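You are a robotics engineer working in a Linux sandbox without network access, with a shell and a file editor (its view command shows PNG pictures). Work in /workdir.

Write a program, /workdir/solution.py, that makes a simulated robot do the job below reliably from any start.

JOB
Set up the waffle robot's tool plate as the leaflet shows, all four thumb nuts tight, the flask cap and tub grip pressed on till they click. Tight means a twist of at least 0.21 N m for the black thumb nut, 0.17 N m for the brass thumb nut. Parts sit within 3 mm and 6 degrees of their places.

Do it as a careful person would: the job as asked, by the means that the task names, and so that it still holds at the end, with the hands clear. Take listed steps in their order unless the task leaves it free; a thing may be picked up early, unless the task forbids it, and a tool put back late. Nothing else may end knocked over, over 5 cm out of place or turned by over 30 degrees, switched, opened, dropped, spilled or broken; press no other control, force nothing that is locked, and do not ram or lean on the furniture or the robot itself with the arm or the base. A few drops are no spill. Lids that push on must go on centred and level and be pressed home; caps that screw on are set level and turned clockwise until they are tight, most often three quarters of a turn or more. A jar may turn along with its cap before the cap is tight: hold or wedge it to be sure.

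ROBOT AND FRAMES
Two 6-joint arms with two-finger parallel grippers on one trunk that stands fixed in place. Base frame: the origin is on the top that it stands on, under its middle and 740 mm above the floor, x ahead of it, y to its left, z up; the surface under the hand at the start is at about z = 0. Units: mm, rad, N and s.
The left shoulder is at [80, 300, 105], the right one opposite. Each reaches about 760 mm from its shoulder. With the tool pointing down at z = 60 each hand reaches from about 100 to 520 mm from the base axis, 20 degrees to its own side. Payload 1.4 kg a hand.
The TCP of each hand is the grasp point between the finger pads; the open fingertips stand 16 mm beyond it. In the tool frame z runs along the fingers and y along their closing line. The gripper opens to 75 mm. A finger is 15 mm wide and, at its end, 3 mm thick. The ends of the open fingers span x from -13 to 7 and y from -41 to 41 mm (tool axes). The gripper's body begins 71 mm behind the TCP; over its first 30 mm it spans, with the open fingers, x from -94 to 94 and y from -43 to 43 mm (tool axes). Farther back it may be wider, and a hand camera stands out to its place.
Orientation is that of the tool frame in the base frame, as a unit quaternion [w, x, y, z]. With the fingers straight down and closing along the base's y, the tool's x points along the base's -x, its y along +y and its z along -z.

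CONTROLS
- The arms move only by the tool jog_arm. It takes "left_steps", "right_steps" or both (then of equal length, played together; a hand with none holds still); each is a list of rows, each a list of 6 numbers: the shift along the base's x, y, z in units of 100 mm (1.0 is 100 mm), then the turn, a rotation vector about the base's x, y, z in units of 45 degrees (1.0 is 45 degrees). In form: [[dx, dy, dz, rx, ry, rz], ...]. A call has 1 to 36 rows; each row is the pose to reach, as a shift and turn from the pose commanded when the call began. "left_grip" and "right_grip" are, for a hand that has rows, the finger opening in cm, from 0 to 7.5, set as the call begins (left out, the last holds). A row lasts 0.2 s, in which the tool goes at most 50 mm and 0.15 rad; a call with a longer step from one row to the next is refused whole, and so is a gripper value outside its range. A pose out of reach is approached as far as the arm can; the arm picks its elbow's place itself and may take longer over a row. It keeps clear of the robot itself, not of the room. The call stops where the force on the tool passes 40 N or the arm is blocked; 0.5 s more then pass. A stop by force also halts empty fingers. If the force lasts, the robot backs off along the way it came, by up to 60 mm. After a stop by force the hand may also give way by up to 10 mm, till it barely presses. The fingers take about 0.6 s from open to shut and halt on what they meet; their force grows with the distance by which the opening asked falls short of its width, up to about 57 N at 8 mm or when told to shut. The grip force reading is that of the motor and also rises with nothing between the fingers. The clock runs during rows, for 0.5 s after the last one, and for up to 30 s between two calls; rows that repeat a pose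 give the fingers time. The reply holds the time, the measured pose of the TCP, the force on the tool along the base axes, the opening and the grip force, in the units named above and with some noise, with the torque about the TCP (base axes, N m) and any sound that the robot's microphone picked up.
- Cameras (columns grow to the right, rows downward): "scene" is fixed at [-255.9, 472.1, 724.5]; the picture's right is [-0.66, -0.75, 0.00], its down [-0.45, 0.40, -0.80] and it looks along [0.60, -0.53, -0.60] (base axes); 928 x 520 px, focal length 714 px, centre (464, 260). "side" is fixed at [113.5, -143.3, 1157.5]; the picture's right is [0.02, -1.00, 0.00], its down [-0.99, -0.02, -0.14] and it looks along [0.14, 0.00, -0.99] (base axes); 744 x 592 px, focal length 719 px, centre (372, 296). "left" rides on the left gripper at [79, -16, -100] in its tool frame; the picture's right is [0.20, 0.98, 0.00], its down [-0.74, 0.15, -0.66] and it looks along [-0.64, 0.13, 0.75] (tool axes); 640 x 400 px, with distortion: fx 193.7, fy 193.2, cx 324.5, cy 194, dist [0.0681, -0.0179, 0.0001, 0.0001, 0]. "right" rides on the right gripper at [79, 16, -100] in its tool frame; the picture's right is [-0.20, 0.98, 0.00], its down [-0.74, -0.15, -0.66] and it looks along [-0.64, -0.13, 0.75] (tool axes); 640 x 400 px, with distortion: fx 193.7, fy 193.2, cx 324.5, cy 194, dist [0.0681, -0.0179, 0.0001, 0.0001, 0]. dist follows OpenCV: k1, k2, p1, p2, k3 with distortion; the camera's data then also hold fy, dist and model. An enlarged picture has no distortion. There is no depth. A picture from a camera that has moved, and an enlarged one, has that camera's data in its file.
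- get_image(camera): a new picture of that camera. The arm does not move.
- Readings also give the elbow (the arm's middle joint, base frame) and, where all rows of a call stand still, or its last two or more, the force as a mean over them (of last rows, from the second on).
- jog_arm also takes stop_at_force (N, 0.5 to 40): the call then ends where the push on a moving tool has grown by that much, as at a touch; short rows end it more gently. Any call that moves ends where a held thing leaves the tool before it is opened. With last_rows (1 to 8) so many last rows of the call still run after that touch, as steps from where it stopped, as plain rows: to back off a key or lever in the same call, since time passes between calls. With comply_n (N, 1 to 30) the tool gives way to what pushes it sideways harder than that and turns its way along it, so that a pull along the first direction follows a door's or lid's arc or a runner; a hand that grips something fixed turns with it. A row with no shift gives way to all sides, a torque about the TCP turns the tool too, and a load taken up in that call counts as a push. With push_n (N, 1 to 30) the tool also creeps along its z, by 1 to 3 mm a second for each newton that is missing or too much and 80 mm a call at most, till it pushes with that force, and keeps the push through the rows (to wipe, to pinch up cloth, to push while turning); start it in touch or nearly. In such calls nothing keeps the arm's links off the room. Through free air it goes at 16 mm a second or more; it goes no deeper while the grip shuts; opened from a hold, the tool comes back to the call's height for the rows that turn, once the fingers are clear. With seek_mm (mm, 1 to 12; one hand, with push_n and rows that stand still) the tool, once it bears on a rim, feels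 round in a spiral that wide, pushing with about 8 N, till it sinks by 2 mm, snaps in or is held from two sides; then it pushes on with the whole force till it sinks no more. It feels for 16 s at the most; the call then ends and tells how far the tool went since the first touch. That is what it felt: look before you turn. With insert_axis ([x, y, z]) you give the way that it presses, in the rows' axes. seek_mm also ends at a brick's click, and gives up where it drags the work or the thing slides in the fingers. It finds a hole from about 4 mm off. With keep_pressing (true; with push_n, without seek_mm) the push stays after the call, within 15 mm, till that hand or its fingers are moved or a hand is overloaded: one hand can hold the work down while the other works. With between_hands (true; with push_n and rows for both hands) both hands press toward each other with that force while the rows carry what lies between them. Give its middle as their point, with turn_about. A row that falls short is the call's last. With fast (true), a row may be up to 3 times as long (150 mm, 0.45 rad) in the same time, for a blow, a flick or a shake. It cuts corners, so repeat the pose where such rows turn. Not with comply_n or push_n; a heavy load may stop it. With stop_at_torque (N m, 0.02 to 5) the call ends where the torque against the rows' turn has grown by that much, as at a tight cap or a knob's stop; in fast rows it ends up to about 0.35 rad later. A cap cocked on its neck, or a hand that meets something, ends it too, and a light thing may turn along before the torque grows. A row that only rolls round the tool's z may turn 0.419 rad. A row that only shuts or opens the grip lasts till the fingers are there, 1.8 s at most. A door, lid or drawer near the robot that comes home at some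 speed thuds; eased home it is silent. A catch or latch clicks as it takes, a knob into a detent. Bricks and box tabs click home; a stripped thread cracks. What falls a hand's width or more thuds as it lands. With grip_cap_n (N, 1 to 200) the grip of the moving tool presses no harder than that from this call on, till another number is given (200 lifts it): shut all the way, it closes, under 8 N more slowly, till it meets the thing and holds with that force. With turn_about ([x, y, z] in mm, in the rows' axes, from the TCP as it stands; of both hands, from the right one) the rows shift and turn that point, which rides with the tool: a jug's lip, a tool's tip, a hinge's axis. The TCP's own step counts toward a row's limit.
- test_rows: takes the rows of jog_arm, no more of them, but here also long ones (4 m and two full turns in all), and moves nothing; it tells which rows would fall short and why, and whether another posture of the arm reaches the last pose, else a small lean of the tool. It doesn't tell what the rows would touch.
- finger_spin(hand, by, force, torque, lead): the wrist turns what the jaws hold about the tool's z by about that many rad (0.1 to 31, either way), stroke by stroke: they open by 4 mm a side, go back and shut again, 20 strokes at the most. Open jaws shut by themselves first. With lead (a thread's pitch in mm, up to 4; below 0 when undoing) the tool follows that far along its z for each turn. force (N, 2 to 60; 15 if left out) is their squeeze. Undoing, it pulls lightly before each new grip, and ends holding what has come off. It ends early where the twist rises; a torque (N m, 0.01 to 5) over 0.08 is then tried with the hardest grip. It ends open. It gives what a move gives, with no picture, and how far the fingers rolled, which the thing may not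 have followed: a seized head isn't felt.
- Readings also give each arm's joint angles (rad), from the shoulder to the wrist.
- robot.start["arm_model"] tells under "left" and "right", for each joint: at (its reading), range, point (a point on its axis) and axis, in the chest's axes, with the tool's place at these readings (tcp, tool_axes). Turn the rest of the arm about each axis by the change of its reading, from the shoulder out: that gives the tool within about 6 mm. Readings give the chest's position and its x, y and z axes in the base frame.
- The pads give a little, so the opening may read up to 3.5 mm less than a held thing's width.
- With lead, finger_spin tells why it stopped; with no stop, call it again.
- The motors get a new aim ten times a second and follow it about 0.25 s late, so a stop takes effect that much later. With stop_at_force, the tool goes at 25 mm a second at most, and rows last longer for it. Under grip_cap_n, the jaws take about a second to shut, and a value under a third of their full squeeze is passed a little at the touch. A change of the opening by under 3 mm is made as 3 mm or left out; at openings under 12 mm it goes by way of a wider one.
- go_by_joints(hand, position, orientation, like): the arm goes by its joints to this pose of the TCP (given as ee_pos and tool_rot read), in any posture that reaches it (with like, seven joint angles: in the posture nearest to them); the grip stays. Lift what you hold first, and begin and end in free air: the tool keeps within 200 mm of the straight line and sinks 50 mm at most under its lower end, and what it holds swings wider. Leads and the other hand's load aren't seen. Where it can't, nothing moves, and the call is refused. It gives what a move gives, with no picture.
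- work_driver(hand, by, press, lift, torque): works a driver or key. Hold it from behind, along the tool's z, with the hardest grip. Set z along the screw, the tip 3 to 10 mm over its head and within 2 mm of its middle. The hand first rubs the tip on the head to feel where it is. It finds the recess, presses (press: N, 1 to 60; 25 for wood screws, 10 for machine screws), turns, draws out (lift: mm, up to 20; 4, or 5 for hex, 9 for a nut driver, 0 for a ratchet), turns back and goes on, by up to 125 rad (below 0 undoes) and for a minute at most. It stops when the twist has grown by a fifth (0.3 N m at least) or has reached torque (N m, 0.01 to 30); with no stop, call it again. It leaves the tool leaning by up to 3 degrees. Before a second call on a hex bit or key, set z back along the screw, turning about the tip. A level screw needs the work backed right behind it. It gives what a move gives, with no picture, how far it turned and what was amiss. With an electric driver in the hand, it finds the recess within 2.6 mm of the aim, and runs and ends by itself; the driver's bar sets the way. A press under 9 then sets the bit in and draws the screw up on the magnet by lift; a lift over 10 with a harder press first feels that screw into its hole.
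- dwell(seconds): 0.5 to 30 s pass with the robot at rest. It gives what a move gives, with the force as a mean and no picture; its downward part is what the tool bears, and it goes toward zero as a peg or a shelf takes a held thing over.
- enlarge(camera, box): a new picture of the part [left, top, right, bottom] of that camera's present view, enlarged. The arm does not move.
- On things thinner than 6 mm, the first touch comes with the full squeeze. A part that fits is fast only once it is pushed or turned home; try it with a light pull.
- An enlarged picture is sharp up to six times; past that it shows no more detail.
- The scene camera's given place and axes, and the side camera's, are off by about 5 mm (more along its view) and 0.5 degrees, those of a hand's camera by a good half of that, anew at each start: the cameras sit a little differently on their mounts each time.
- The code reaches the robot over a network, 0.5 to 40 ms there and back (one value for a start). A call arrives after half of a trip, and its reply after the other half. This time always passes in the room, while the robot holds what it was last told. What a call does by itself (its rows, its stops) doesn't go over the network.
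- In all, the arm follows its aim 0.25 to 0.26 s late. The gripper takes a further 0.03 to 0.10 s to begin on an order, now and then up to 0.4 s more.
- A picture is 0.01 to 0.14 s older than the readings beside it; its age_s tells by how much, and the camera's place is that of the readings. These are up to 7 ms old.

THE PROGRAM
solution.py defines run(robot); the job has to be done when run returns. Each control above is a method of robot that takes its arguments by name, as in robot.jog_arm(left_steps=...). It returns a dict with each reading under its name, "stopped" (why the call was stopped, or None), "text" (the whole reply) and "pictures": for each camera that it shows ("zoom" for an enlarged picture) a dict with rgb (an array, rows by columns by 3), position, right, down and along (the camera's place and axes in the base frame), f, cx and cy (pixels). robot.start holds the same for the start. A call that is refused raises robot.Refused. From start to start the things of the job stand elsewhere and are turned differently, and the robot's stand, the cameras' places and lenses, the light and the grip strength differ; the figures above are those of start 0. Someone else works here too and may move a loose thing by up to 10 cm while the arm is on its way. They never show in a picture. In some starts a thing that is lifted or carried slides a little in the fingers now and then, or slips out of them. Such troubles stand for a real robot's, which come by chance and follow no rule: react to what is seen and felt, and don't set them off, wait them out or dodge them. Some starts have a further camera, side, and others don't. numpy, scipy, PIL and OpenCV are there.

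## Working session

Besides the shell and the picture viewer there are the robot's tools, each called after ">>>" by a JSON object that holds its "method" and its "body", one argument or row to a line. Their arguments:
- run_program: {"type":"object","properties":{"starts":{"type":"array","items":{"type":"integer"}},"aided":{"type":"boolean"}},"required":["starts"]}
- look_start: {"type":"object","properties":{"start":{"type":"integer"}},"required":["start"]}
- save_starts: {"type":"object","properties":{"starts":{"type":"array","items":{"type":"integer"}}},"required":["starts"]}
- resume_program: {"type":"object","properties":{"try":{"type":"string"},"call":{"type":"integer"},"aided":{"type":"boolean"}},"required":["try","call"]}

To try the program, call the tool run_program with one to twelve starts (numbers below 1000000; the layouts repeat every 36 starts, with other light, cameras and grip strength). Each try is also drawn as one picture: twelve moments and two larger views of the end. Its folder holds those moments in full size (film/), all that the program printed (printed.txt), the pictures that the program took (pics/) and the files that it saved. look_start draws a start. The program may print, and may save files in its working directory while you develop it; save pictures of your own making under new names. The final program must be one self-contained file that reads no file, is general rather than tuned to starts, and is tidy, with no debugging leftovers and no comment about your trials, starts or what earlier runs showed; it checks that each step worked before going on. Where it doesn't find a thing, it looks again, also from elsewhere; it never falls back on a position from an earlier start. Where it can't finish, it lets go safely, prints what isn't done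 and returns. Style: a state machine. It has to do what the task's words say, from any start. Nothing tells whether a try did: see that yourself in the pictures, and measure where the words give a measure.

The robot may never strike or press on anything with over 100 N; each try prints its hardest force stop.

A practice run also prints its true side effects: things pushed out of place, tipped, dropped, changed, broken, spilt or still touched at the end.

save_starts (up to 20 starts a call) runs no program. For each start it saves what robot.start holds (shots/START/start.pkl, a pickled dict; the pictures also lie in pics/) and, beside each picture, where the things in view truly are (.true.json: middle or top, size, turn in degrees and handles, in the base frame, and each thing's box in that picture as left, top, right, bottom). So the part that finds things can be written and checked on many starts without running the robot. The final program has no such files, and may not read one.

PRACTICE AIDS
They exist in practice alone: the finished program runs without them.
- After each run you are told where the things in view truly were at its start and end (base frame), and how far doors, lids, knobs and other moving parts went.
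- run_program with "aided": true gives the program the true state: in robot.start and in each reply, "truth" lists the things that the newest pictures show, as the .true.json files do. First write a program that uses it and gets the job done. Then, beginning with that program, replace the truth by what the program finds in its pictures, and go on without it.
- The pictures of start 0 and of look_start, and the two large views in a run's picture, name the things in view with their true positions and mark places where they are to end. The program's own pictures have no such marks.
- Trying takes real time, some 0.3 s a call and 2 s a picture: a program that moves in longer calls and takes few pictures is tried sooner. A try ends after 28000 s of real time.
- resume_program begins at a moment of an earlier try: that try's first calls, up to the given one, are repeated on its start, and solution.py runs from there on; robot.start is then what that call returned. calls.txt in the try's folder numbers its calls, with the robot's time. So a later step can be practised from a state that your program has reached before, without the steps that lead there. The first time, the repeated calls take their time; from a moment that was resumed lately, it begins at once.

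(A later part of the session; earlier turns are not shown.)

View /workdir/tmp/a.png

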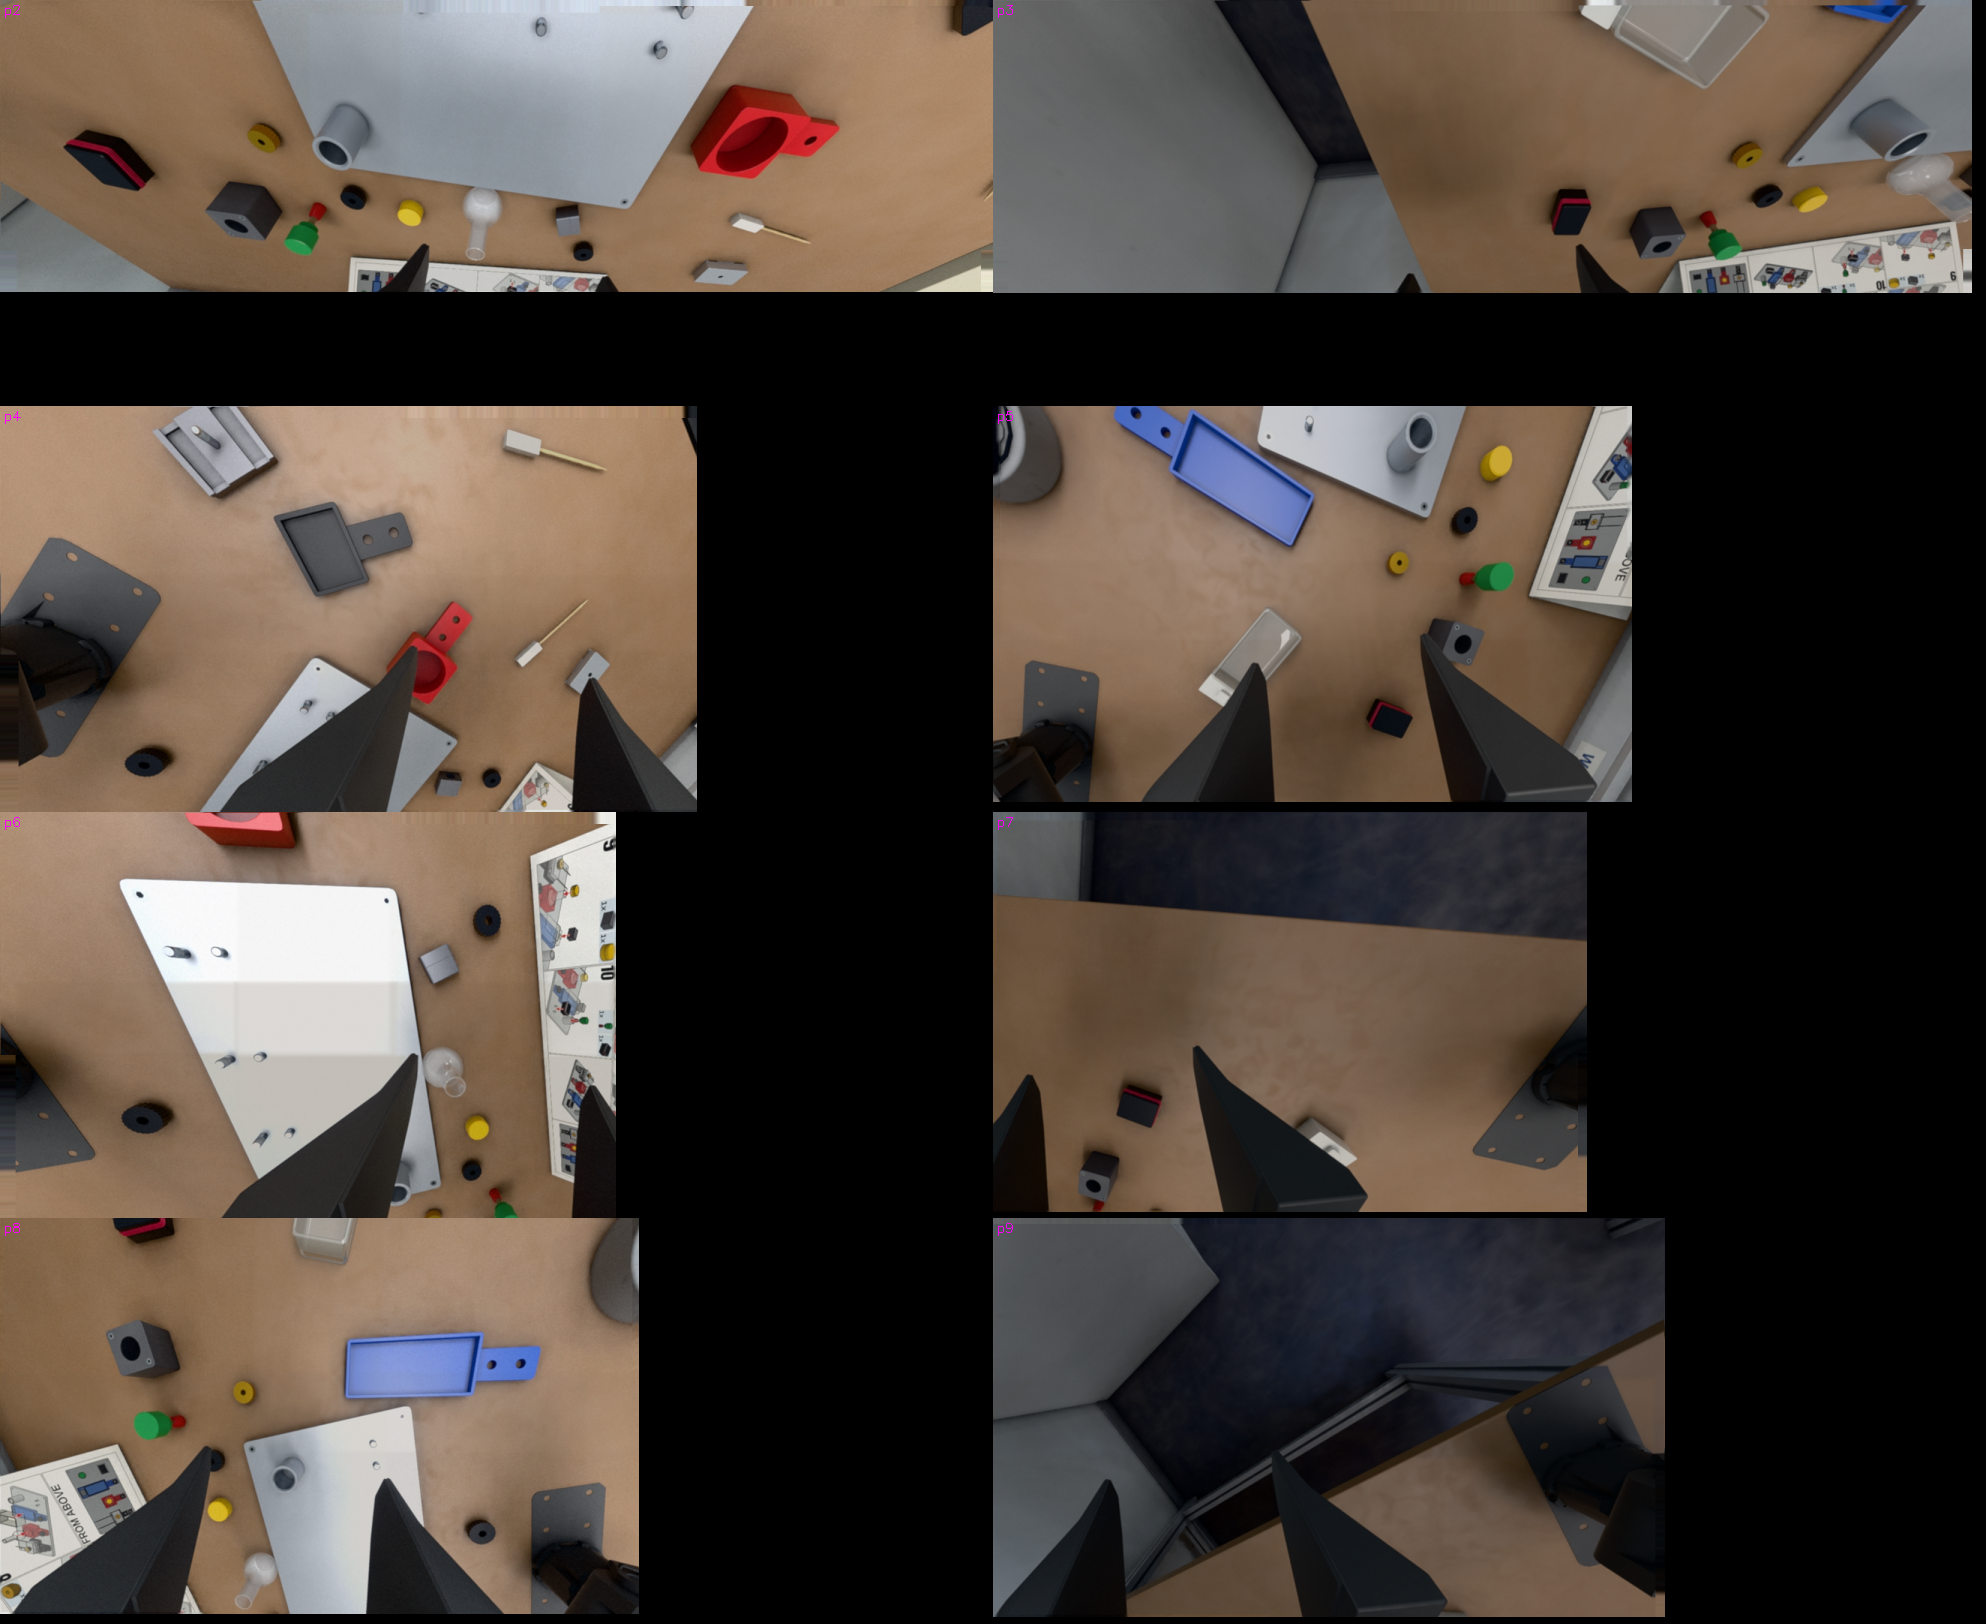

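View /workdir/tmp/b.png

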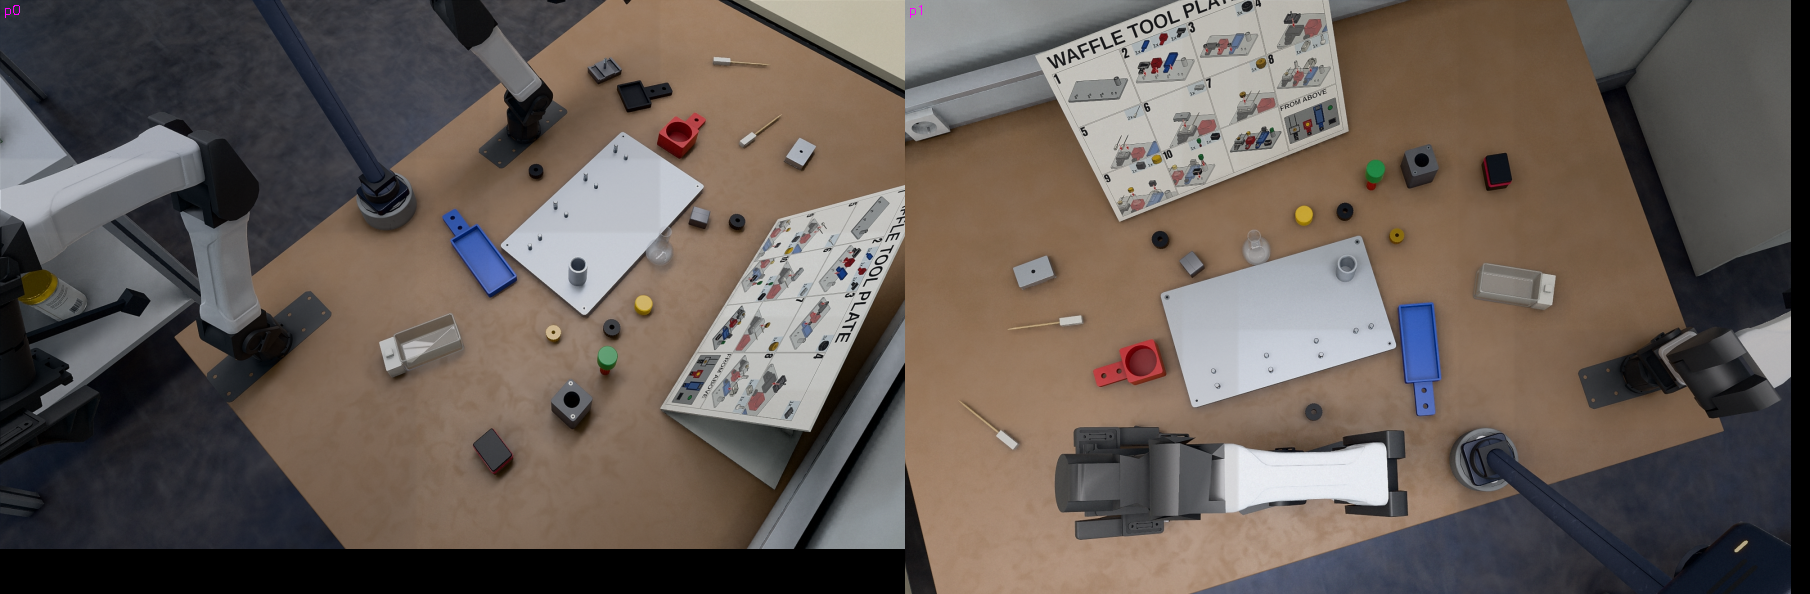

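>>> {"method": "run_program", "body": {
  "starts": [1,2,3,4,5,6,8,9,10,11,12,13]
}}

```text
start 1: the program ran to its end; ended at 25 s after 68 calls; force stops 0; side effects: none; picture: runs/008_start1/film.png
truly, at the start (base frame, mm): fork dock middle [332.0, 377.0, 6.0], turned -80.0 degrees; flask holder middle [268.0, 626.0, 18.0], turned -165.0 degrees; tub cradle middle [170.0, -101.0, 8.0], turned 100.0 degrees; fork body middle [117.0, 131.0, 23.0], turned 12.0 degrees; fork skewer middle [414.0, 515.0, 6.0], turned 143.0 degrees; fork skewer middle [183.0, 412.0, 6.0], turned -171.0 degrees; fork clamp middle [469.0, 330.0, 8.0], turned 134.0 degrees; small flask middle [388.0, -140.0, 46.0], turned 65.0 degrees; small batter tub middle [327.0, -298.0, 23.0], turned 3.0 degrees; corded pull block middle [199.0, -233.0, 16.0], turned 53.0 degrees; oil brush middle [318.0, -53.0, 36.0], turned -138.0 degrees; black thumb nut middle [435.0, 219.0, 8.0], turned 15.0 degrees; black thumb nut middle [404.0, -64.0, 8.0], turned -154.0 degrees; black thumb nut middle [564.0, -76.0, 8.0], turned 136.0 degrees; brass thumb nut middle [318.0, -128.0, 8.0], turned 63.0 degrees; flask cap middle [461.0, 114.0, 9.0], turned 127.0 degrees
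truly, at the end (base frame, mm): fork dock middle [332.0, 377.0, 6.0], turned -80.0 degrees; flask holder middle [268.0, 626.0, 18.0], turned -165.0 degrees; tub cradle middle [170.0, -101.0, 8.0], turned 100.0 degrees; fork body middle [117.0, 131.0, 23.0], turned 12.0 degrees; fork skewer middle [414.0, 515.0, 6.0], turned 143.0 degrees; fork skewer middle [183.0, 412.0, 6.0], turned -171.0 degrees; fork clamp middle [469.0, 330.0, 8.0], turned 134.0 degrees; small flask middle [388.0, -140.0, 46.0], turned 65.0 degrees; small batter tub middle [327.0, -298.0, 23.0], turned 3.0 degrees; corded pull block middle [199.0, -233.0, 16.0], turned 53.0 degrees; oil brush middle [318.0, -53.0, 36.0], turned -138.0 degrees; black thumb nut middle [435.0, 219.0, 8.0], turned 15.0 degrees; black thumb nut middle [404.0, -64.0, 8.0], turned -154.0 degrees; black thumb nut middle [564.0, -76.0, 8.0], turned 136.0 degrees; brass thumb nut middle [318.0, -128.0, 8.0], turned 63.0 degrees; flask cap middle [461.0, 114.0, 9.0], turned 127.0 degrees
[8, 9, 6, 6, 4, 4, 4, 4, 4, 4]

start 2: the program ran to its end; ended at 27 s after 68 calls; force stops 0; side effects: none; picture: runs/008_start2/film.png
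truly, at the start (base frame, mm): fork dock middle [291.0, 56.0, 6.0], turned -122.0 degrees; flask holder middle [454.0, 17.0, 18.0], turned 13.0 degrees; tub cradle middle [244.0, -528.0, 8.0], turned -114.0 degrees; fork body middle [216.0, 231.0, 23.0], turned -61.0 degrees; fork skewer middle [593.0, -1.0, 6.0], turned -46.0 degrees; fork skewer middle [86.0, 117.0, 6.0], turned 35.0 degrees; fork clamp middle [473.0, 186.0, 8.0], turned -82.0 degrees; small flask middle [169.0, -667.0, 46.0], turned -151.0 degrees; small batter tub middle [530.0, -637.0, 23.0], turned 66.0 degrees; corded pull block middle [365.0, -678.0, 16.0], turned -131.0 degrees; oil brush middle [428.0, -545.0, 36.0], turned 81.0 degrees; black thumb nut middle [354.0, 148.0, 8.0], turned 5.0 degrees; black thumb nut middle [508.0, -253.0, 8.0], turned 2.0 degrees; black thumb nut middle [446.0, -270.0, 8.0], turned 52.0 degrees; brass thumb nut middle [189.0, -78.0, 8.0], turned -126.0 degrees; flask cap middle [450.0, -85.0, 9.0], turned -159.0 degrees
truly, at the end (base frame, mm): fork dock middle [291.0, 56.0, 6.0], turned -122.0 degrees; flask holder middle [454.0, 17.0, 18.0], turned 13.0 degrees; tub cradle middle [244.0, -528.0, 8.0], turned -114.0 degrees; fork body middle [216.0, 231.0, 23.0], turned -61.0 degrees; fork skewer middle [593.0, -1.0, 6.0], turned -46.0 degrees; fork skewer middle [86.0, 117.0, 6.0], turned 35.0 degrees; fork clamp middle [473.0, 186.0, 8.0], turned -82.0 degrees; small flask middle [169.0, -667.0, 46.0], turned -151.0 degrees; small batter tub middle [530.0, -637.0, 23.0], turned 66.0 degrees; corded pull block middle [365.0, -678.0, 16.0], turned -131.0 degrees; oil brush middle [428.0, -545.0, 36.0], turned 81.0 degrees; black thumb nut middle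 [354.0, 148.0, 8.0], turned 5.0 degrees; black thumb nut middle [508.0, -253.0, 8.0], turned 2.0 degrees; black thumb nut middle [446.0, -270.0, 8.0], turned 52.0 degrees; brass thumb nut middle [189.0, -78.0, 8.0], turned -126.0 degrees; flask cap middle [450.0, -85.0, 9.0], turned -159.0 degrees
[8, 9, 6, 6, 4, 4, 4, 4, 4, 4]

start 3: the program ran to its end; ended at 27 s after 69 calls; force stops 0; side effects: none; picture: runs/008_start3/film.png
truly, at the start (base frame, mm): fork dock middle [220.0, 61.0, 6.0], turned -52.0 degrees; flask holder middle [401.0, 70.0, 18.0], turned 50.0 degrees; tub cradle middle [294.0, -371.0, 8.0], turned -101.0 degrees; fork body middle [236.0, 192.0, 23.0], turned -65.0 degrees; fork skewer middle [491.0, 171.0, 6.0], turned -84.0 degrees; fork skewer middle [228.0, 362.0, 6.0], turned -14.0 degrees; fork clamp middle [377.0, 239.0, 8.0], turned 94.0 degrees; small flask middle [444.0, -579.0, 46.0], turned -15.0 degrees; small batter tub middle [234.0, -464.0, 23.0], turned -88.0 degrees; corded pull block middle [404.0, -483.0, 16.0], turned 0.0 degrees; oil brush middle [239.0, -568.0, 36.0], turned 76.0 degrees; black thumb nut middle [538.0, -17.0, 8.0], turned 177.0 degrees; black thumb nut middle [497.0, -224.0, 8.0], turned 151.0 degrees; black thumb nut middle [431.0, -82.0, 8.0], turned -126.0 degrees; brass thumb nut middle [543.0, -85.0, 8.0], turned 127.0 degrees; flask cap middle [434.0, -144.0, 9.0], turned -103.0 degrees
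truly, at the end (base frame, mm): fork dock middle [220.0, 61.0, 6.0], turned -52.0 degrees; flask holder middle [401.0, 70.0, 18.0], turned 50.0 degrees; tub cradle middle [294.0, -371.0, 8.0], turned -101.0 degrees; fork body middle [236.0, 192.0, 23.0], turned -65.0 degrees; fork skewer middle [491.0, 171.0, 6.0], turned -84.0 degrees; fork skewer middle [228.0, 362.0, 6.0], turned -14.0 degrees; fork clamp middle [377.0, 239.0, 8.0], turned 94.0 degrees; small flask middle [444.0, -579.0, 46.0], turned -15.0 degrees; small batter tub middle [234.0, -464.0, 23.0], turned -88.0 degrees; corded pull block middle [404.0, -483.0, 16.0], turned 0.0 degrees; oil brush middle [239.0, -568.0, 36.0], turned 76.0 degrees; black thumb nut middle [538.0, -17.0, 8.0], turned 177.0 degrees; black thumb nut middle [497.0, -224.0, 8.0], turned 151.0 degrees; black thumb nut middle [431.0, -82.0, 8.0], turned -126.0 degrees; brass thumb nut middle [543.0, -85.0, 8.0], turned 127.0 degrees; flask cap middle [434.0, -144.0, 9.0], turned -103.0 degrees
[9, 9, 6, 6, 4, 4, 4, 4, 4, 4]

start 4: the program ran to its end; ended at 26 s after 64 calls; force stops 0; side effects: none; picture: runs/008_start4/film.png
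truly, at the start (base frame, mm): fork dock middle [141.0, -98.0, 6.0], turned -60.0 degrees; flask holder middle [311.0, 176.0, 18.0], turned -105.0 degrees; tub cradle middle [323.0, -575.0, 8.0], turned 154.0 degrees; fork body middle [107.0, 85.0, 23.0], turned -145.0 degrees; fork skewer middle [557.0, 66.0, 6.0], turned -46.0 degrees; fork skewer middle [460.0, 213.0, 6.0], turned -75.0 degrees; fork clamp middle [291.0, 71.0, 8.0], turned -97.0 degrees; small flask middle [387.0, -720.0, 46.0], turned -158.0 degrees; small batter tub middle [174.0, -575.0, 23.0], turned 28.0 degrees; corded pull block middle [614.0, -548.0, 16.0], turned 67.0 degrees; oil brush middle [455.0, -313.0, 36.0], turned 162.0 degrees; black thumb nut middle [451.0, 41.0, 8.0], turned 82.0 degrees; black thumb nut middle [443.0, -402.0, 8.0], turned -68.0 degrees; black thumb nut middle [513.0, -441.0, 8.0], turned -133.0 degrees; brass thumb nut middle [536.0, -200.0, 8.0], turned 86.0 degrees; flask cap middle [454.0, -136.0, 9.0], turned 67.0 degrees
truly, at the end (base frame, mm): fork dock middle [141.0, -98.0, 6.0], turned -60.0 degrees; flask holder middle [311.0, 176.0, 18.0], turned -105.0 degrees; tub cradle middle [323.0, -575.0, 8.0], turned 154.0 degrees; fork body middle [107.0, 85.0, 23.0], turned -145.0 degrees; fork skewer middle [557.0, 66.0, 6.0], turned -46.0 degrees; fork skewer middle [460.0, 213.0, 6.0], turned -75.0 degrees; fork clamp middle [291.0, 71.0, 8.0], turned -97.0 degrees; small flask middle [387.0, -720.0, 46.0], turned -158.0 degrees; small batter tub middle [174.0, -575.0, 23.0], turned 28.0 degrees; corded pull block middle [614.0, -548.0, 16.0], turned 67.0 degrees; oil brush middle [455.0, -313.0, 36.0], turned 162.0 degrees; black thumb nut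 middle [451.0, 41.0, 8.0], turned 82.0 degrees; black thumb nut middle [443.0, -402.0, 8.0], turned -68.0 degrees; black thumb nut middle [513.0, -441.0, 8.0], turned -133.0 degrees; brass thumb nut middle [536.0, -200.0, 8.0], turned 86.0 degrees; flask cap middle [454.0, -136.0, 9.0], turned 67.0 degrees
[4, 9, 6, 6, 4, 4, 4, 4, 4, 4]

start 5: the program ran to its end; ended at 25 s after 63 calls; force stops 0; side effects: none; picture: runs/008_start5/film.png
truly, at the start (base frame, mm): fork dock middle [268.0, 108.0, 6.0], turned 99.0 degrees; flask holder middle [420.0, 73.0, 18.0], turned -60.0 degrees; tub cradle middle [207.0, -397.0, 8.0], turned -89.0 degrees; fork body middle [242.0, 208.0, 23.0], turned -24.0 degrees; fork skewer middle [517.0, 196.0, 6.0], turned -74.0 degrees; fork skewer middle [219.0, 302.0, 6.0], turned 54.0 degrees; fork clamp middle [453.0, 309.0, 8.0], turned 15.0 degrees; small flask middle [592.0, -467.0, 46.0], turned -80.0 degrees; small batter tub middle [197.0, -511.0, 23.0], turned -101.0 degrees; corded pull block middle [389.0, -394.0, 16.0], turned 131.0 degrees; oil brush middle [473.0, -555.0, 36.0], turned -79.0 degrees; black thumb nut middle [483.0, -177.0, 8.0], turned -155.0 degrees; black thumb nut middle [192.0, -55.0, 8.0], turned 79.0 degrees; black thumb nut middle [516.0, -56.0, 8.0], turned -64.0 degrees; brass thumb nut middle [466.0, -291.0, 8.0], turned -12.0 degrees; flask cap middle [138.0, -138.0, 9.0], turned 47.0 degrees
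truly, at the end (base frame, mm): fork dock middle [268.0, 108.0, 6.0], turned 99.0 degrees; flask holder middle [420.0, 73.0, 18.0], turned -60.0 degrees; tub cradle middle [207.0, -397.0, 8.0], turned -89.0 degrees; fork body middle [242.0, 208.0, 23.0], turned -24.0 degrees; fork skewer middle [517.0, 196.0, 6.0], turned -74.0 degrees; fork skewer middle [219.0, 302.0, 6.0], turned 54.0 degrees; fork clamp middle [453.0, 309.0, 8.0], turned 15.0 degrees; small flask middle [592.0, -467.0, 46.0], turned -80.0 degrees; small batter tub middle [197.0, -511.0, 23.0], turned -101.0 degrees; corded pull block middle [389.0, -394.0, 16.0], turned 131.0 degrees; oil brush middle [473.0, -555.0, 36.0], turned -79.0 degrees; black thumb nut middle [483.0, -177.0, 8.0], turned -155.0 degrees; black thumb nut middle [192.0, -55.0, 8.0], turned 79.0 degrees; black thumb nut middle [516.0, -56.0, 8.0], turned -64.0 degrees; brass thumb nut middle [466.0, -291.0, 8.0], turned -12.0 degrees; flask cap middle [138.0, -138.0, 9.0], turned 47.0 degrees
[6, 6, 6, 6, 4, 4, 4, 4, 4, 4]

start 6: the program ran to its end; ended at 25 s after 63 calls; force stops 0; side effects: none; picture: runs/008_start6/film.png
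truly, at the start (base frame, mm): fork dock middle [144.0, 447.0, 6.0], turned -61.0 degrees; flask holder middle [374.0, 295.0, 18.0], turned -99.0 degrees; tub cradle middle [188.0, -171.0, 8.0], turned -91.0 degrees; fork body middle [246.0, 315.0, 23.0], turned -111.0 degrees; fork skewer middle [477.0, 19.0, 6.0], turned -175.0 degrees; fork skewer middle [399.0, 397.0, 6.0], turned -91.0 degrees; fork clamp middle [525.0, 453.0, 8.0], turned -28.0 degrees; small flask middle [305.0, -401.0, 46.0], turned -87.0 degrees; small batter tub middle [284.0, -260.0, 23.0], turned -81.0 degrees; corded pull block middle [363.0, -168.0, 16.0], turned -152.0 degrees; oil brush middle [425.0, -137.0, 36.0], turned -177.0 degrees; black thumb nut middle [251.0, 518.0, 8.0], turned -35.0 degrees; black thumb nut middle [181.0, 69.0, 8.0], turned -6.0 degrees; black thumb nut middle [524.0, 241.0, 8.0], turned 42.0 degrees; brass thumb nut middle [477.0, -205.0, 8.0], turned -40.0 degrees; flask cap middle [492.0, 189.0, 9.0], turned 4.0 degrees
truly, at the end (base frame, mm): fork dock middle [144.0, 447.0, 6.0], turned -61.0 degrees; flask holder middle [374.0, 295.0, 18.0], turned -99.0 degrees; tub cradle middle [188.0, -171.0, 8.0], turned -91.0 degrees; fork body middle [246.0, 315.0, 23.0], turned -111.0 degrees; fork skewer middle [477.0, 19.0, 6.0], turned -175.0 degrees; fork skewer middle [399.0, 397.0, 6.0], turned -91.0 degrees; fork clamp middle [525.0, 453.0, 8.0], turned -28.0 degrees; small flask middle [305.0, -401.0, 46.0], turned -87.0 degrees; small batter tub middle [284.0, -260.0, 23.0], turned -81.0 degrees; corded pull block middle [363.0, -168.0, 16.0], turned -152.0 degrees; oil brush middle [425.0, -137.0, 36.0], turned -177.0 degrees; black thumb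 nut middle [251.0, 518.0, 8.0], turned -35.0 degrees; black thumb nut middle [181.0, 69.0, 8.0], turned -6.0 degrees; black thumb nut middle [524.0, 241.0, 8.0], turned 42.0 degrees; brass thumb nut middle [477.0, -205.0, 8.0], turned -40.0 degrees; flask cap middle [492.0, 189.0, 9.0], turned 4.0 degrees
[6, 6, 6, 6, 4, 4, 4, 4, 4, 4]

start 8: the program ran to its end; ended at 26 s after 69 calls; force stops 0; side effects: none; picture: runs/008_start8/film.png
truly, at the start (base frame, mm): fork dock middle [251.0, -29.0, 6.0], turned -103.0 degrees; flask holder middle [429.0, -11.0, 18.0], turned -54.0 degrees; tub cradle middle [226.0, -474.0, 8.0], turned -78.0 degrees; fork body middle [470.0, 172.0, 23.0], turned 80.0 degrees; fork skewer middle [66.0, 106.0, 6.0], turned 161.0 degrees; fork skewer middle [371.0, 244.0, 6.0], turned -21.0 degrees; fork clamp middle [143.0, -61.0, 8.0], turned -108.0 degrees; small flask middle [498.0, -629.0, 46.0], turned 162.0 degrees; small batter tub middle [152.0, -625.0, 23.0], turned -93.0 degrees; corded pull block middle [452.0, -245.0, 16.0], turned 97.0 degrees; oil brush middle [319.0, -657.0, 36.0], turned 11.0 degrees; black thumb nut middle [504.0, 82.0, 8.0], turned -80.0 degrees; black thumb nut middle [343.0, 89.0, 8.0], turned -119.0 degrees; black thumb nut middle [497.0, -161.0, 8.0], turned -30.0 degrees; brass thumb nut middle [437.0, -183.0, 8.0], turned 5.0 degrees; flask cap middle [191.0, -174.0, 9.0], turned -159.0 degrees
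truly, at the end (base frame, mm): fork dock middle [251.0, -29.0, 6.0], turned -103.0 degrees; flask holder middle [429.0, -11.0, 18.0], turned -54.0 degrees; tub cradle middle [226.0, -474.0, 8.0], turned -78.0 degrees; fork body middle [470.0, 172.0, 23.0], turned 80.0 degrees; fork skewer middle [66.0, 106.0, 6.0], turned 161.0 degrees; fork skewer middle [371.0, 244.0, 6.0], turned -21.0 degrees; fork clamp middle [143.0, -61.0, 8.0], turned -108.0 degrees; small flask middle [498.0, -629.0, 46.0], turned 162.0 degrees; small batter tub middle [152.0, -625.0, 23.0], turned -93.0 degrees; corded pull block middle [452.0, -245.0, 16.0], turned 97.0 degrees; oil brush middle [319.0, -657.0, 36.0], turned 11.0 degrees; black thumb nut middle [504.0, 82.0, 8.0], turned -80.0 degrees; black thumb nut middle [343.0, 89.0, 8.0], turned -119.0 degrees; black thumb nut middle [497.0, -161.0, 8.0], turned -30.0 degrees; brass thumb nut middle [437.0, -183.0, 8.0], turned 5.0 degrees; flask cap middle [191.0, -174.0, 9.0], turned -159.0 degrees
[12, 6, 6, 6, 4, 4, 4, 4, 4, 4]

start 9: the program ran to its end; ended at 25 s after 69 calls; force stops 0; side effects: none; picture: runs/008_start9/film.png
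truly, at the start (base frame, mm): fork dock middle [228.0, 81.0, 6.0], turned -77.0 degrees; flask holder middle [403.0, 116.0, 18.0], turned -76.0 degrees; tub cradle middle [290.0, -370.0, 8.0], turned -81.0 degrees; fork body middle [368.0, 201.0, 23.0], turned 2.0 degrees; fork skewer middle [59.0, 180.0, 6.0], turned 106.0 degrees; fork skewer middle [403.0, 336.0, 6.0], turned -36.0 degrees; fork clamp middle [452.0, 213.0, 8.0], turned 178.0 degrees; small flask middle [436.0, -305.0, 46.0], turned -171.0 degrees; small batter tub middle [170.0, -504.0, 23.0], turned -54.0 degrees; corded pull block middle [488.0, -394.0, 16.0], turned 163.0 degrees; oil brush middle [359.0, -525.0, 36.0], turned 19.0 degrees; black thumb nut middle [434.0, -14.0, 8.0], turned -15.0 degrees; black thumb nut middle [159.0, -198.0, 8.0], turned 169.0 degrees; black thumb nut middle [464.0, -223.0, 8.0], turned -155.0 degrees; brass thumb nut middle [449.0, -478.0, 8.0], turned -119.0 degrees; flask cap middle [449.0, -96.0, 9.0], turned 4.0 degrees
truly, at the end (base frame, mm): fork dock middle [228.0, 81.0, 6.0], turned -77.0 degrees; flask holder middle [403.0, 116.0, 18.0], turned -76.0 degrees; tub cradle middle [290.0, -370.0, 8.0], turned -81.0 degrees; fork body middle [368.0, 201.0, 23.0], turned 2.0 degrees; fork skewer middle [59.0, 180.0, 6.0], turned 106.0 degrees; fork skewer middle [403.0, 336.0, 6.0], turned -36.0 degrees; fork clamp middle [452.0, 213.0, 8.0], turned 178.0 degrees; small flask middle [436.0, -305.0, 46.0], turned -171.0 degrees; small batter tub middle [170.0, -504.0, 23.0], turned -54.0 degrees; corded pull block middle [488.0, -394.0, 16.0], turned 163.0 degrees; oil brush middle [359.0, -525.0, 36.0], turned 19.0 degrees; black thumb nut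 middle [434.0, -14.0, 8.0], turned -15.0 degrees; black thumb nut middle [159.0, -198.0, 8.0], turned 169.0 degrees; black thumb nut middle [464.0, -223.0, 8.0], turned -155.0 degrees; brass thumb nut middle [449.0, -478.0, 8.0], turned -119.0 degrees; flask cap middle [449.0, -96.0, 9.0], turned 4.0 degrees
[9, 9, 6, 6, 4, 4, 4, 4, 4, 4]

start 10: the program ran to its end; ended at 25 s after 61 calls; force stops 0; side effects: none; picture: runs/008_start10/film.png
truly, at the start (base frame, mm): fork dock middle [279.0, 61.0, 6.0], turned -90.0 degrees; flask holder middle [329.0, 182.0, 18.0], turned 9.0 degrees; tub cradle middle [347.0, -408.0, 8.0], turned -93.0 degrees; fork body middle [111.0, 157.0, 23.0], turned 75.0 degrees; fork skewer middle [413.0, 118.0, 6.0], turned -2.0 degrees; fork skewer middle [183.0, 157.0, 6.0], turned -171.0 degrees; fork clamp middle [346.0, 321.0, 8.0], turned 116.0 degrees; small flask middle [481.0, -575.0, 46.0], turned 167.0 degrees; small batter tub middle [300.0, -630.0, 23.0], turned -35.0 degrees; corded pull block middle [506.0, -364.0, 16.0], turned -67.0 degrees; oil brush middle [447.0, -84.0, 36.0], turned -106.0 degrees; black thumb nut middle [448.0, -20.0, 8.0], turned -18.0 degrees; black thumb nut middle [132.0, -1.0, 8.0], turned 134.0 degrees; black thumb nut middle [486.0, 86.0, 8.0], turned 74.0 degrees; brass thumb nut middle [148.0, -65.0, 8.0], turned -108.0 degrees; flask cap middle [476.0, -282.0, 9.0], turned -128.0 degrees
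truly, at the end (base frame, mm): fork dock middle [279.0, 61.0, 6.0], turned -90.0 degrees; flask holder middle [329.0, 182.0, 18.0], turned 9.0 degrees; tub cradle middle [347.0, -408.0, 8.0], turned -93.0 degrees; fork body middle [111.0, 157.0, 23.0], turned 75.0 degrees; fork skewer middle [413.0, 118.0, 6.0], turned -2.0 degrees; fork skewer middle [183.0, 157.0, 6.0], turned -171.0 degrees; fork clamp middle [346.0, 321.0, 8.0], turned 116.0 degrees; small flask middle [481.0, -575.0, 46.0], turned 167.0 degrees; small batter tub middle [300.0, -630.0, 23.0], turned -35.0 degrees; corded pull block middle [506.0, -364.0, 16.0], turned -67.0 degrees; oil brush middle [447.0, -84.0, 36.0], turned -106.0 degrees; black thumb nut middle [448.0, -20.0, 8.0], turned -18.0 degrees; black thumb nut middle [132.0, -1.0, 8.0], turned 134.0 degrees; black thumb nut middle [486.0, 86.0, 8.0], turned 74.0 degrees; brass thumb nut middle [148.0, -65.0, 8.0], turned -108.0 degrees; flask cap middle [476.0, -282.0, 9.0], turned -128.0 degrees
[4, 6, 6, 6, 4, 4, 4, 4, 4, 4]

start 11: the program ran to its end; ended at 26 s after 69 calls; force stops 0; side effects: none; picture: runs/008_start11/film.png
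truly, at the start (base frame, mm): fork dock middle [263.0, 68.0, 6.0], turned -90.0 degrees; flask holder middle [407.0, 94.0, 18.0], turned -101.0 degrees; tub cradle middle [304.0, -377.0, 8.0], turned -103.0 degrees; fork body middle [163.0, 167.0, 23.0], turned 50.0 degrees; fork skewer middle [506.0, 176.0, 6.0], turned -92.0 degrees; fork skewer middle [331.0, 189.0, 6.0], turned 93.0 degrees; fork clamp middle [173.0, -42.0, 8.0], turned -128.0 degrees; small flask middle [306.0, -473.0, 46.0], turned -94.0 degrees; small batter tub middle [225.0, -515.0, 23.0], turned -169.0 degrees; corded pull block middle [559.0, -480.0, 16.0], turned -143.0 degrees; oil brush middle [452.0, -493.0, 36.0], turned -80.0 degrees; black thumb nut middle [169.0, -184.0, 8.0], turned -75.0 degrees; black thumb nut middle [432.0, -133.0, 8.0], turned 80.0 degrees; black thumb nut middle [513.0, 14.0, 8.0], turned -45.0 degrees; brass thumb nut middle [473.0, -319.0, 8.0], turned 159.0 degrees; flask cap middle [444.0, -245.0, 9.0], turned 34.0 degrees
truly, at the end (base frame, mm): fork dock middle [263.0, 68.0, 6.0], turned -90.0 degrees; flask holder middle [407.0, 94.0, 18.0], turned -101.0 degrees; tub cradle middle [304.0, -377.0, 8.0], turned -103.0 degrees; fork body middle [163.0, 167.0, 23.0], turned 50.0 degrees; fork skewer middle [506.0, 176.0, 6.0], turned -92.0 degrees; fork skewer middle [331.0, 189.0, 6.0], turned 93.0 degrees; fork clamp middle [173.0, -42.0, 8.0], turned -128.0 degrees; small flask middle [306.0, -473.0, 46.0], turned -94.0 degrees; small batter tub middle [225.0, -515.0, 23.0], turned -169.0 degrees; corded pull block middle [559.0, -480.0, 16.0], turned -143.0 degrees; oil brush middle [452.0, -493.0, 36.0], turned -80.0 degrees; black thumb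 nut middle [169.0, -184.0, 8.0], turned -75.0 degrees; black thumb nut middle [432.0, -133.0, 8.0], turned 80.0 degrees; black thumb nut middle [513.0, 14.0, 8.0], turned -45.0 degrees; brass thumb nut middle [473.0, -319.0, 8.0], turned 159.0 degrees; flask cap middle [444.0, -245.0, 9.0], turned 34.0 degrees
[9, 9, 6, 6, 4, 4, 4, 4, 4, 4]

start 12: the program ran to its end; ended at 27 s after 66 calls; force stops 0; side effects: none; picture: runs/008_start12/film.png
truly, at the start (base frame, mm): fork dock middle [217.0, 67.0, 6.0], turned 88.0 degrees; flask holder middle [377.0, 140.0, 18.0], turned -108.0 degrees; tub cradle middle [347.0, -406.0, 8.0], turned -75.0 degrees; fork body middle [570.0, 190.0, 23.0], turned 170.0 degrees; fork skewer middle [145.0, 191.0, 6.0], turned 97.0 degrees; fork skewer middle [198.0, 294.0, 6.0], turned 85.0 degrees; fork clamp middle [390.0, 260.0, 8.0], turned 41.0 degrees; small flask middle [587.0, -517.0, 46.0], turned -11.0 degrees; small batter tub middle [233.0, -530.0, 23.0], turned -103.0 degrees; corded pull block middle [505.0, -564.0, 16.0], turned 91.0 degrees; oil brush middle [441.0, -541.0, 36.0], turned 114.0 degrees; black thumb nut middle [438.0, 3.0, 8.0], turned -170.0 degrees; black thumb nut middle [166.0, -59.0, 8.0], turned 94.0 degrees; black thumb nut middle [522.0, -197.0, 8.0], turned -84.0 degrees; brass thumb nut middle [486.0, -75.0, 8.0], turned -174.0 degrees; flask cap middle [511.0, -335.0, 9.0], turned 148.0 degrees
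truly, at the end (base frame, mm): fork dock middle [217.0, 67.0, 6.0], turned 88.0 degrees; flask holder middle [377.0, 140.0, 18.0], turned -108.0 degrees; tub cradle middle [347.0, -406.0, 8.0], turned -75.0 degrees; fork body middle [570.0, 190.0, 23.0], turned 170.0 degrees; fork skewer middle [145.0, 191.0, 6.0], turned 97.0 degrees; fork skewer middle [198.0, 294.0, 6.0], turned 85.0 degrees; fork clamp middle [390.0, 260.0, 8.0], turned 41.0 degrees; small flask middle [587.0, -517.0, 46.0], turned -11.0 degrees; small batter tub middle [233.0, -530.0, 23.0], turned -103.0 degrees; corded pull block middle [505.0, -564.0, 16.0], turned 91.0 degrees; oil brush middle [441.0, -541.0, 36.0], turned 114.0 degrees; black thumb nut middle [438.0, 3.0, 8.0], turned -170.0 degrees; black thumb nut middle [166.0, -59.0, 8.0], turned 94.0 degrees; black thumb nut middle [522.0, -197.0, 8.0], turned -84.0 degrees; brass thumb nut middle [486.0, -75.0, 8.0], turned -174.0 degrees; flask cap middle [511.0, -335.0, 9.0], turned 148.0 degrees
[9, 6, 6, 6, 4, 4, 4, 4, 4, 4]

start 13: the program ran to its end; ended at 26 s after 69 calls; force stops 0; side effects: none; picture: runs/008_start13/film.png
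truly, at the start (base frame, mm): fork dock middle [278.0, 405.0, 6.0], turned -169.0 degrees; flask holder middle [408.0, 368.0, 18.0], turned -83.0 degrees; tub cradle middle [161.0, -65.0, 8.0], turned -98.0 degrees; fork body middle [335.0, 613.0, 23.0], turned -113.0 degrees; fork skewer middle [452.0, 505.0, 6.0], turned -126.0 degrees; fork skewer middle [315.0, 539.0, 6.0], turned -85.0 degrees; fork clamp middle [142.0, 505.0, 8.0], turned 128.0 degrees; small flask middle [274.0, -308.0, 46.0], turned -77.0 degrees; small batter tub middle [200.0, -205.0, 23.0], turned -56.0 degrees; corded pull block middle [510.0, -251.0, 16.0], turned 2.0 degrees; oil brush middle [313.0, -69.0, 36.0], turned 108.0 degrees; black thumb nut middle [159.0, 271.0, 8.0], turned -43.0 degrees; black thumb nut middle [437.0, 66.0, 8.0], turned -151.0 degrees; black thumb nut middle [445.0, 203.0, 8.0], turned -113.0 degrees; brass thumb nut middle [434.0, 126.0, 8.0], turned -107.0 degrees; flask cap middle [436.0, -25.0, 9.0], turned -11.0 degrees
truly, at the end (base frame, mm): fork dock middle [278.0, 405.0, 6.0], turned -169.0 degrees; flask holder middle [408.0, 368.0, 18.0], turned -83.0 degrees; tub cradle middle [161.0, -65.0, 8.0], turned -98.0 degrees; fork body middle [335.0, 613.0, 23.0], turned -113.0 degrees; fork skewer middle [452.0, 505.0, 6.0], turned -126.0 degrees; fork skewer middle [315.0, 539.0, 6.0], turned -85.0 degrees; fork clamp middle [142.0, 505.0, 8.0], turned 128.0 degrees; small flask middle [274.0, -308.0, 46.0], turned -77.0 degrees; small batter tub middle [200.0, -205.0, 23.0], turned -56.0 degrees; corded pull block middle [510.0, -251.0, 16.0], turned 2.0 degrees; oil brush middle [313.0, -69.0, 36.0], turned 108.0 degrees; black thumb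 nut middle [159.0, 271.0, 8.0], turned -43.0 degrees; black thumb nut middle [437.0, 66.0, 8.0], turned -151.0 degrees; black thumb nut middle [445.0, 203.0, 8.0], turned -113.0 degrees; brass thumb nut middle [434.0, 126.0, 8.0], turned -107.0 degrees; flask cap middle [436.0, -25.0, 9.0], turned -11.0 degrees
[9, 9, 6, 6, 4, 4, 4, 4, 4, 4]
```

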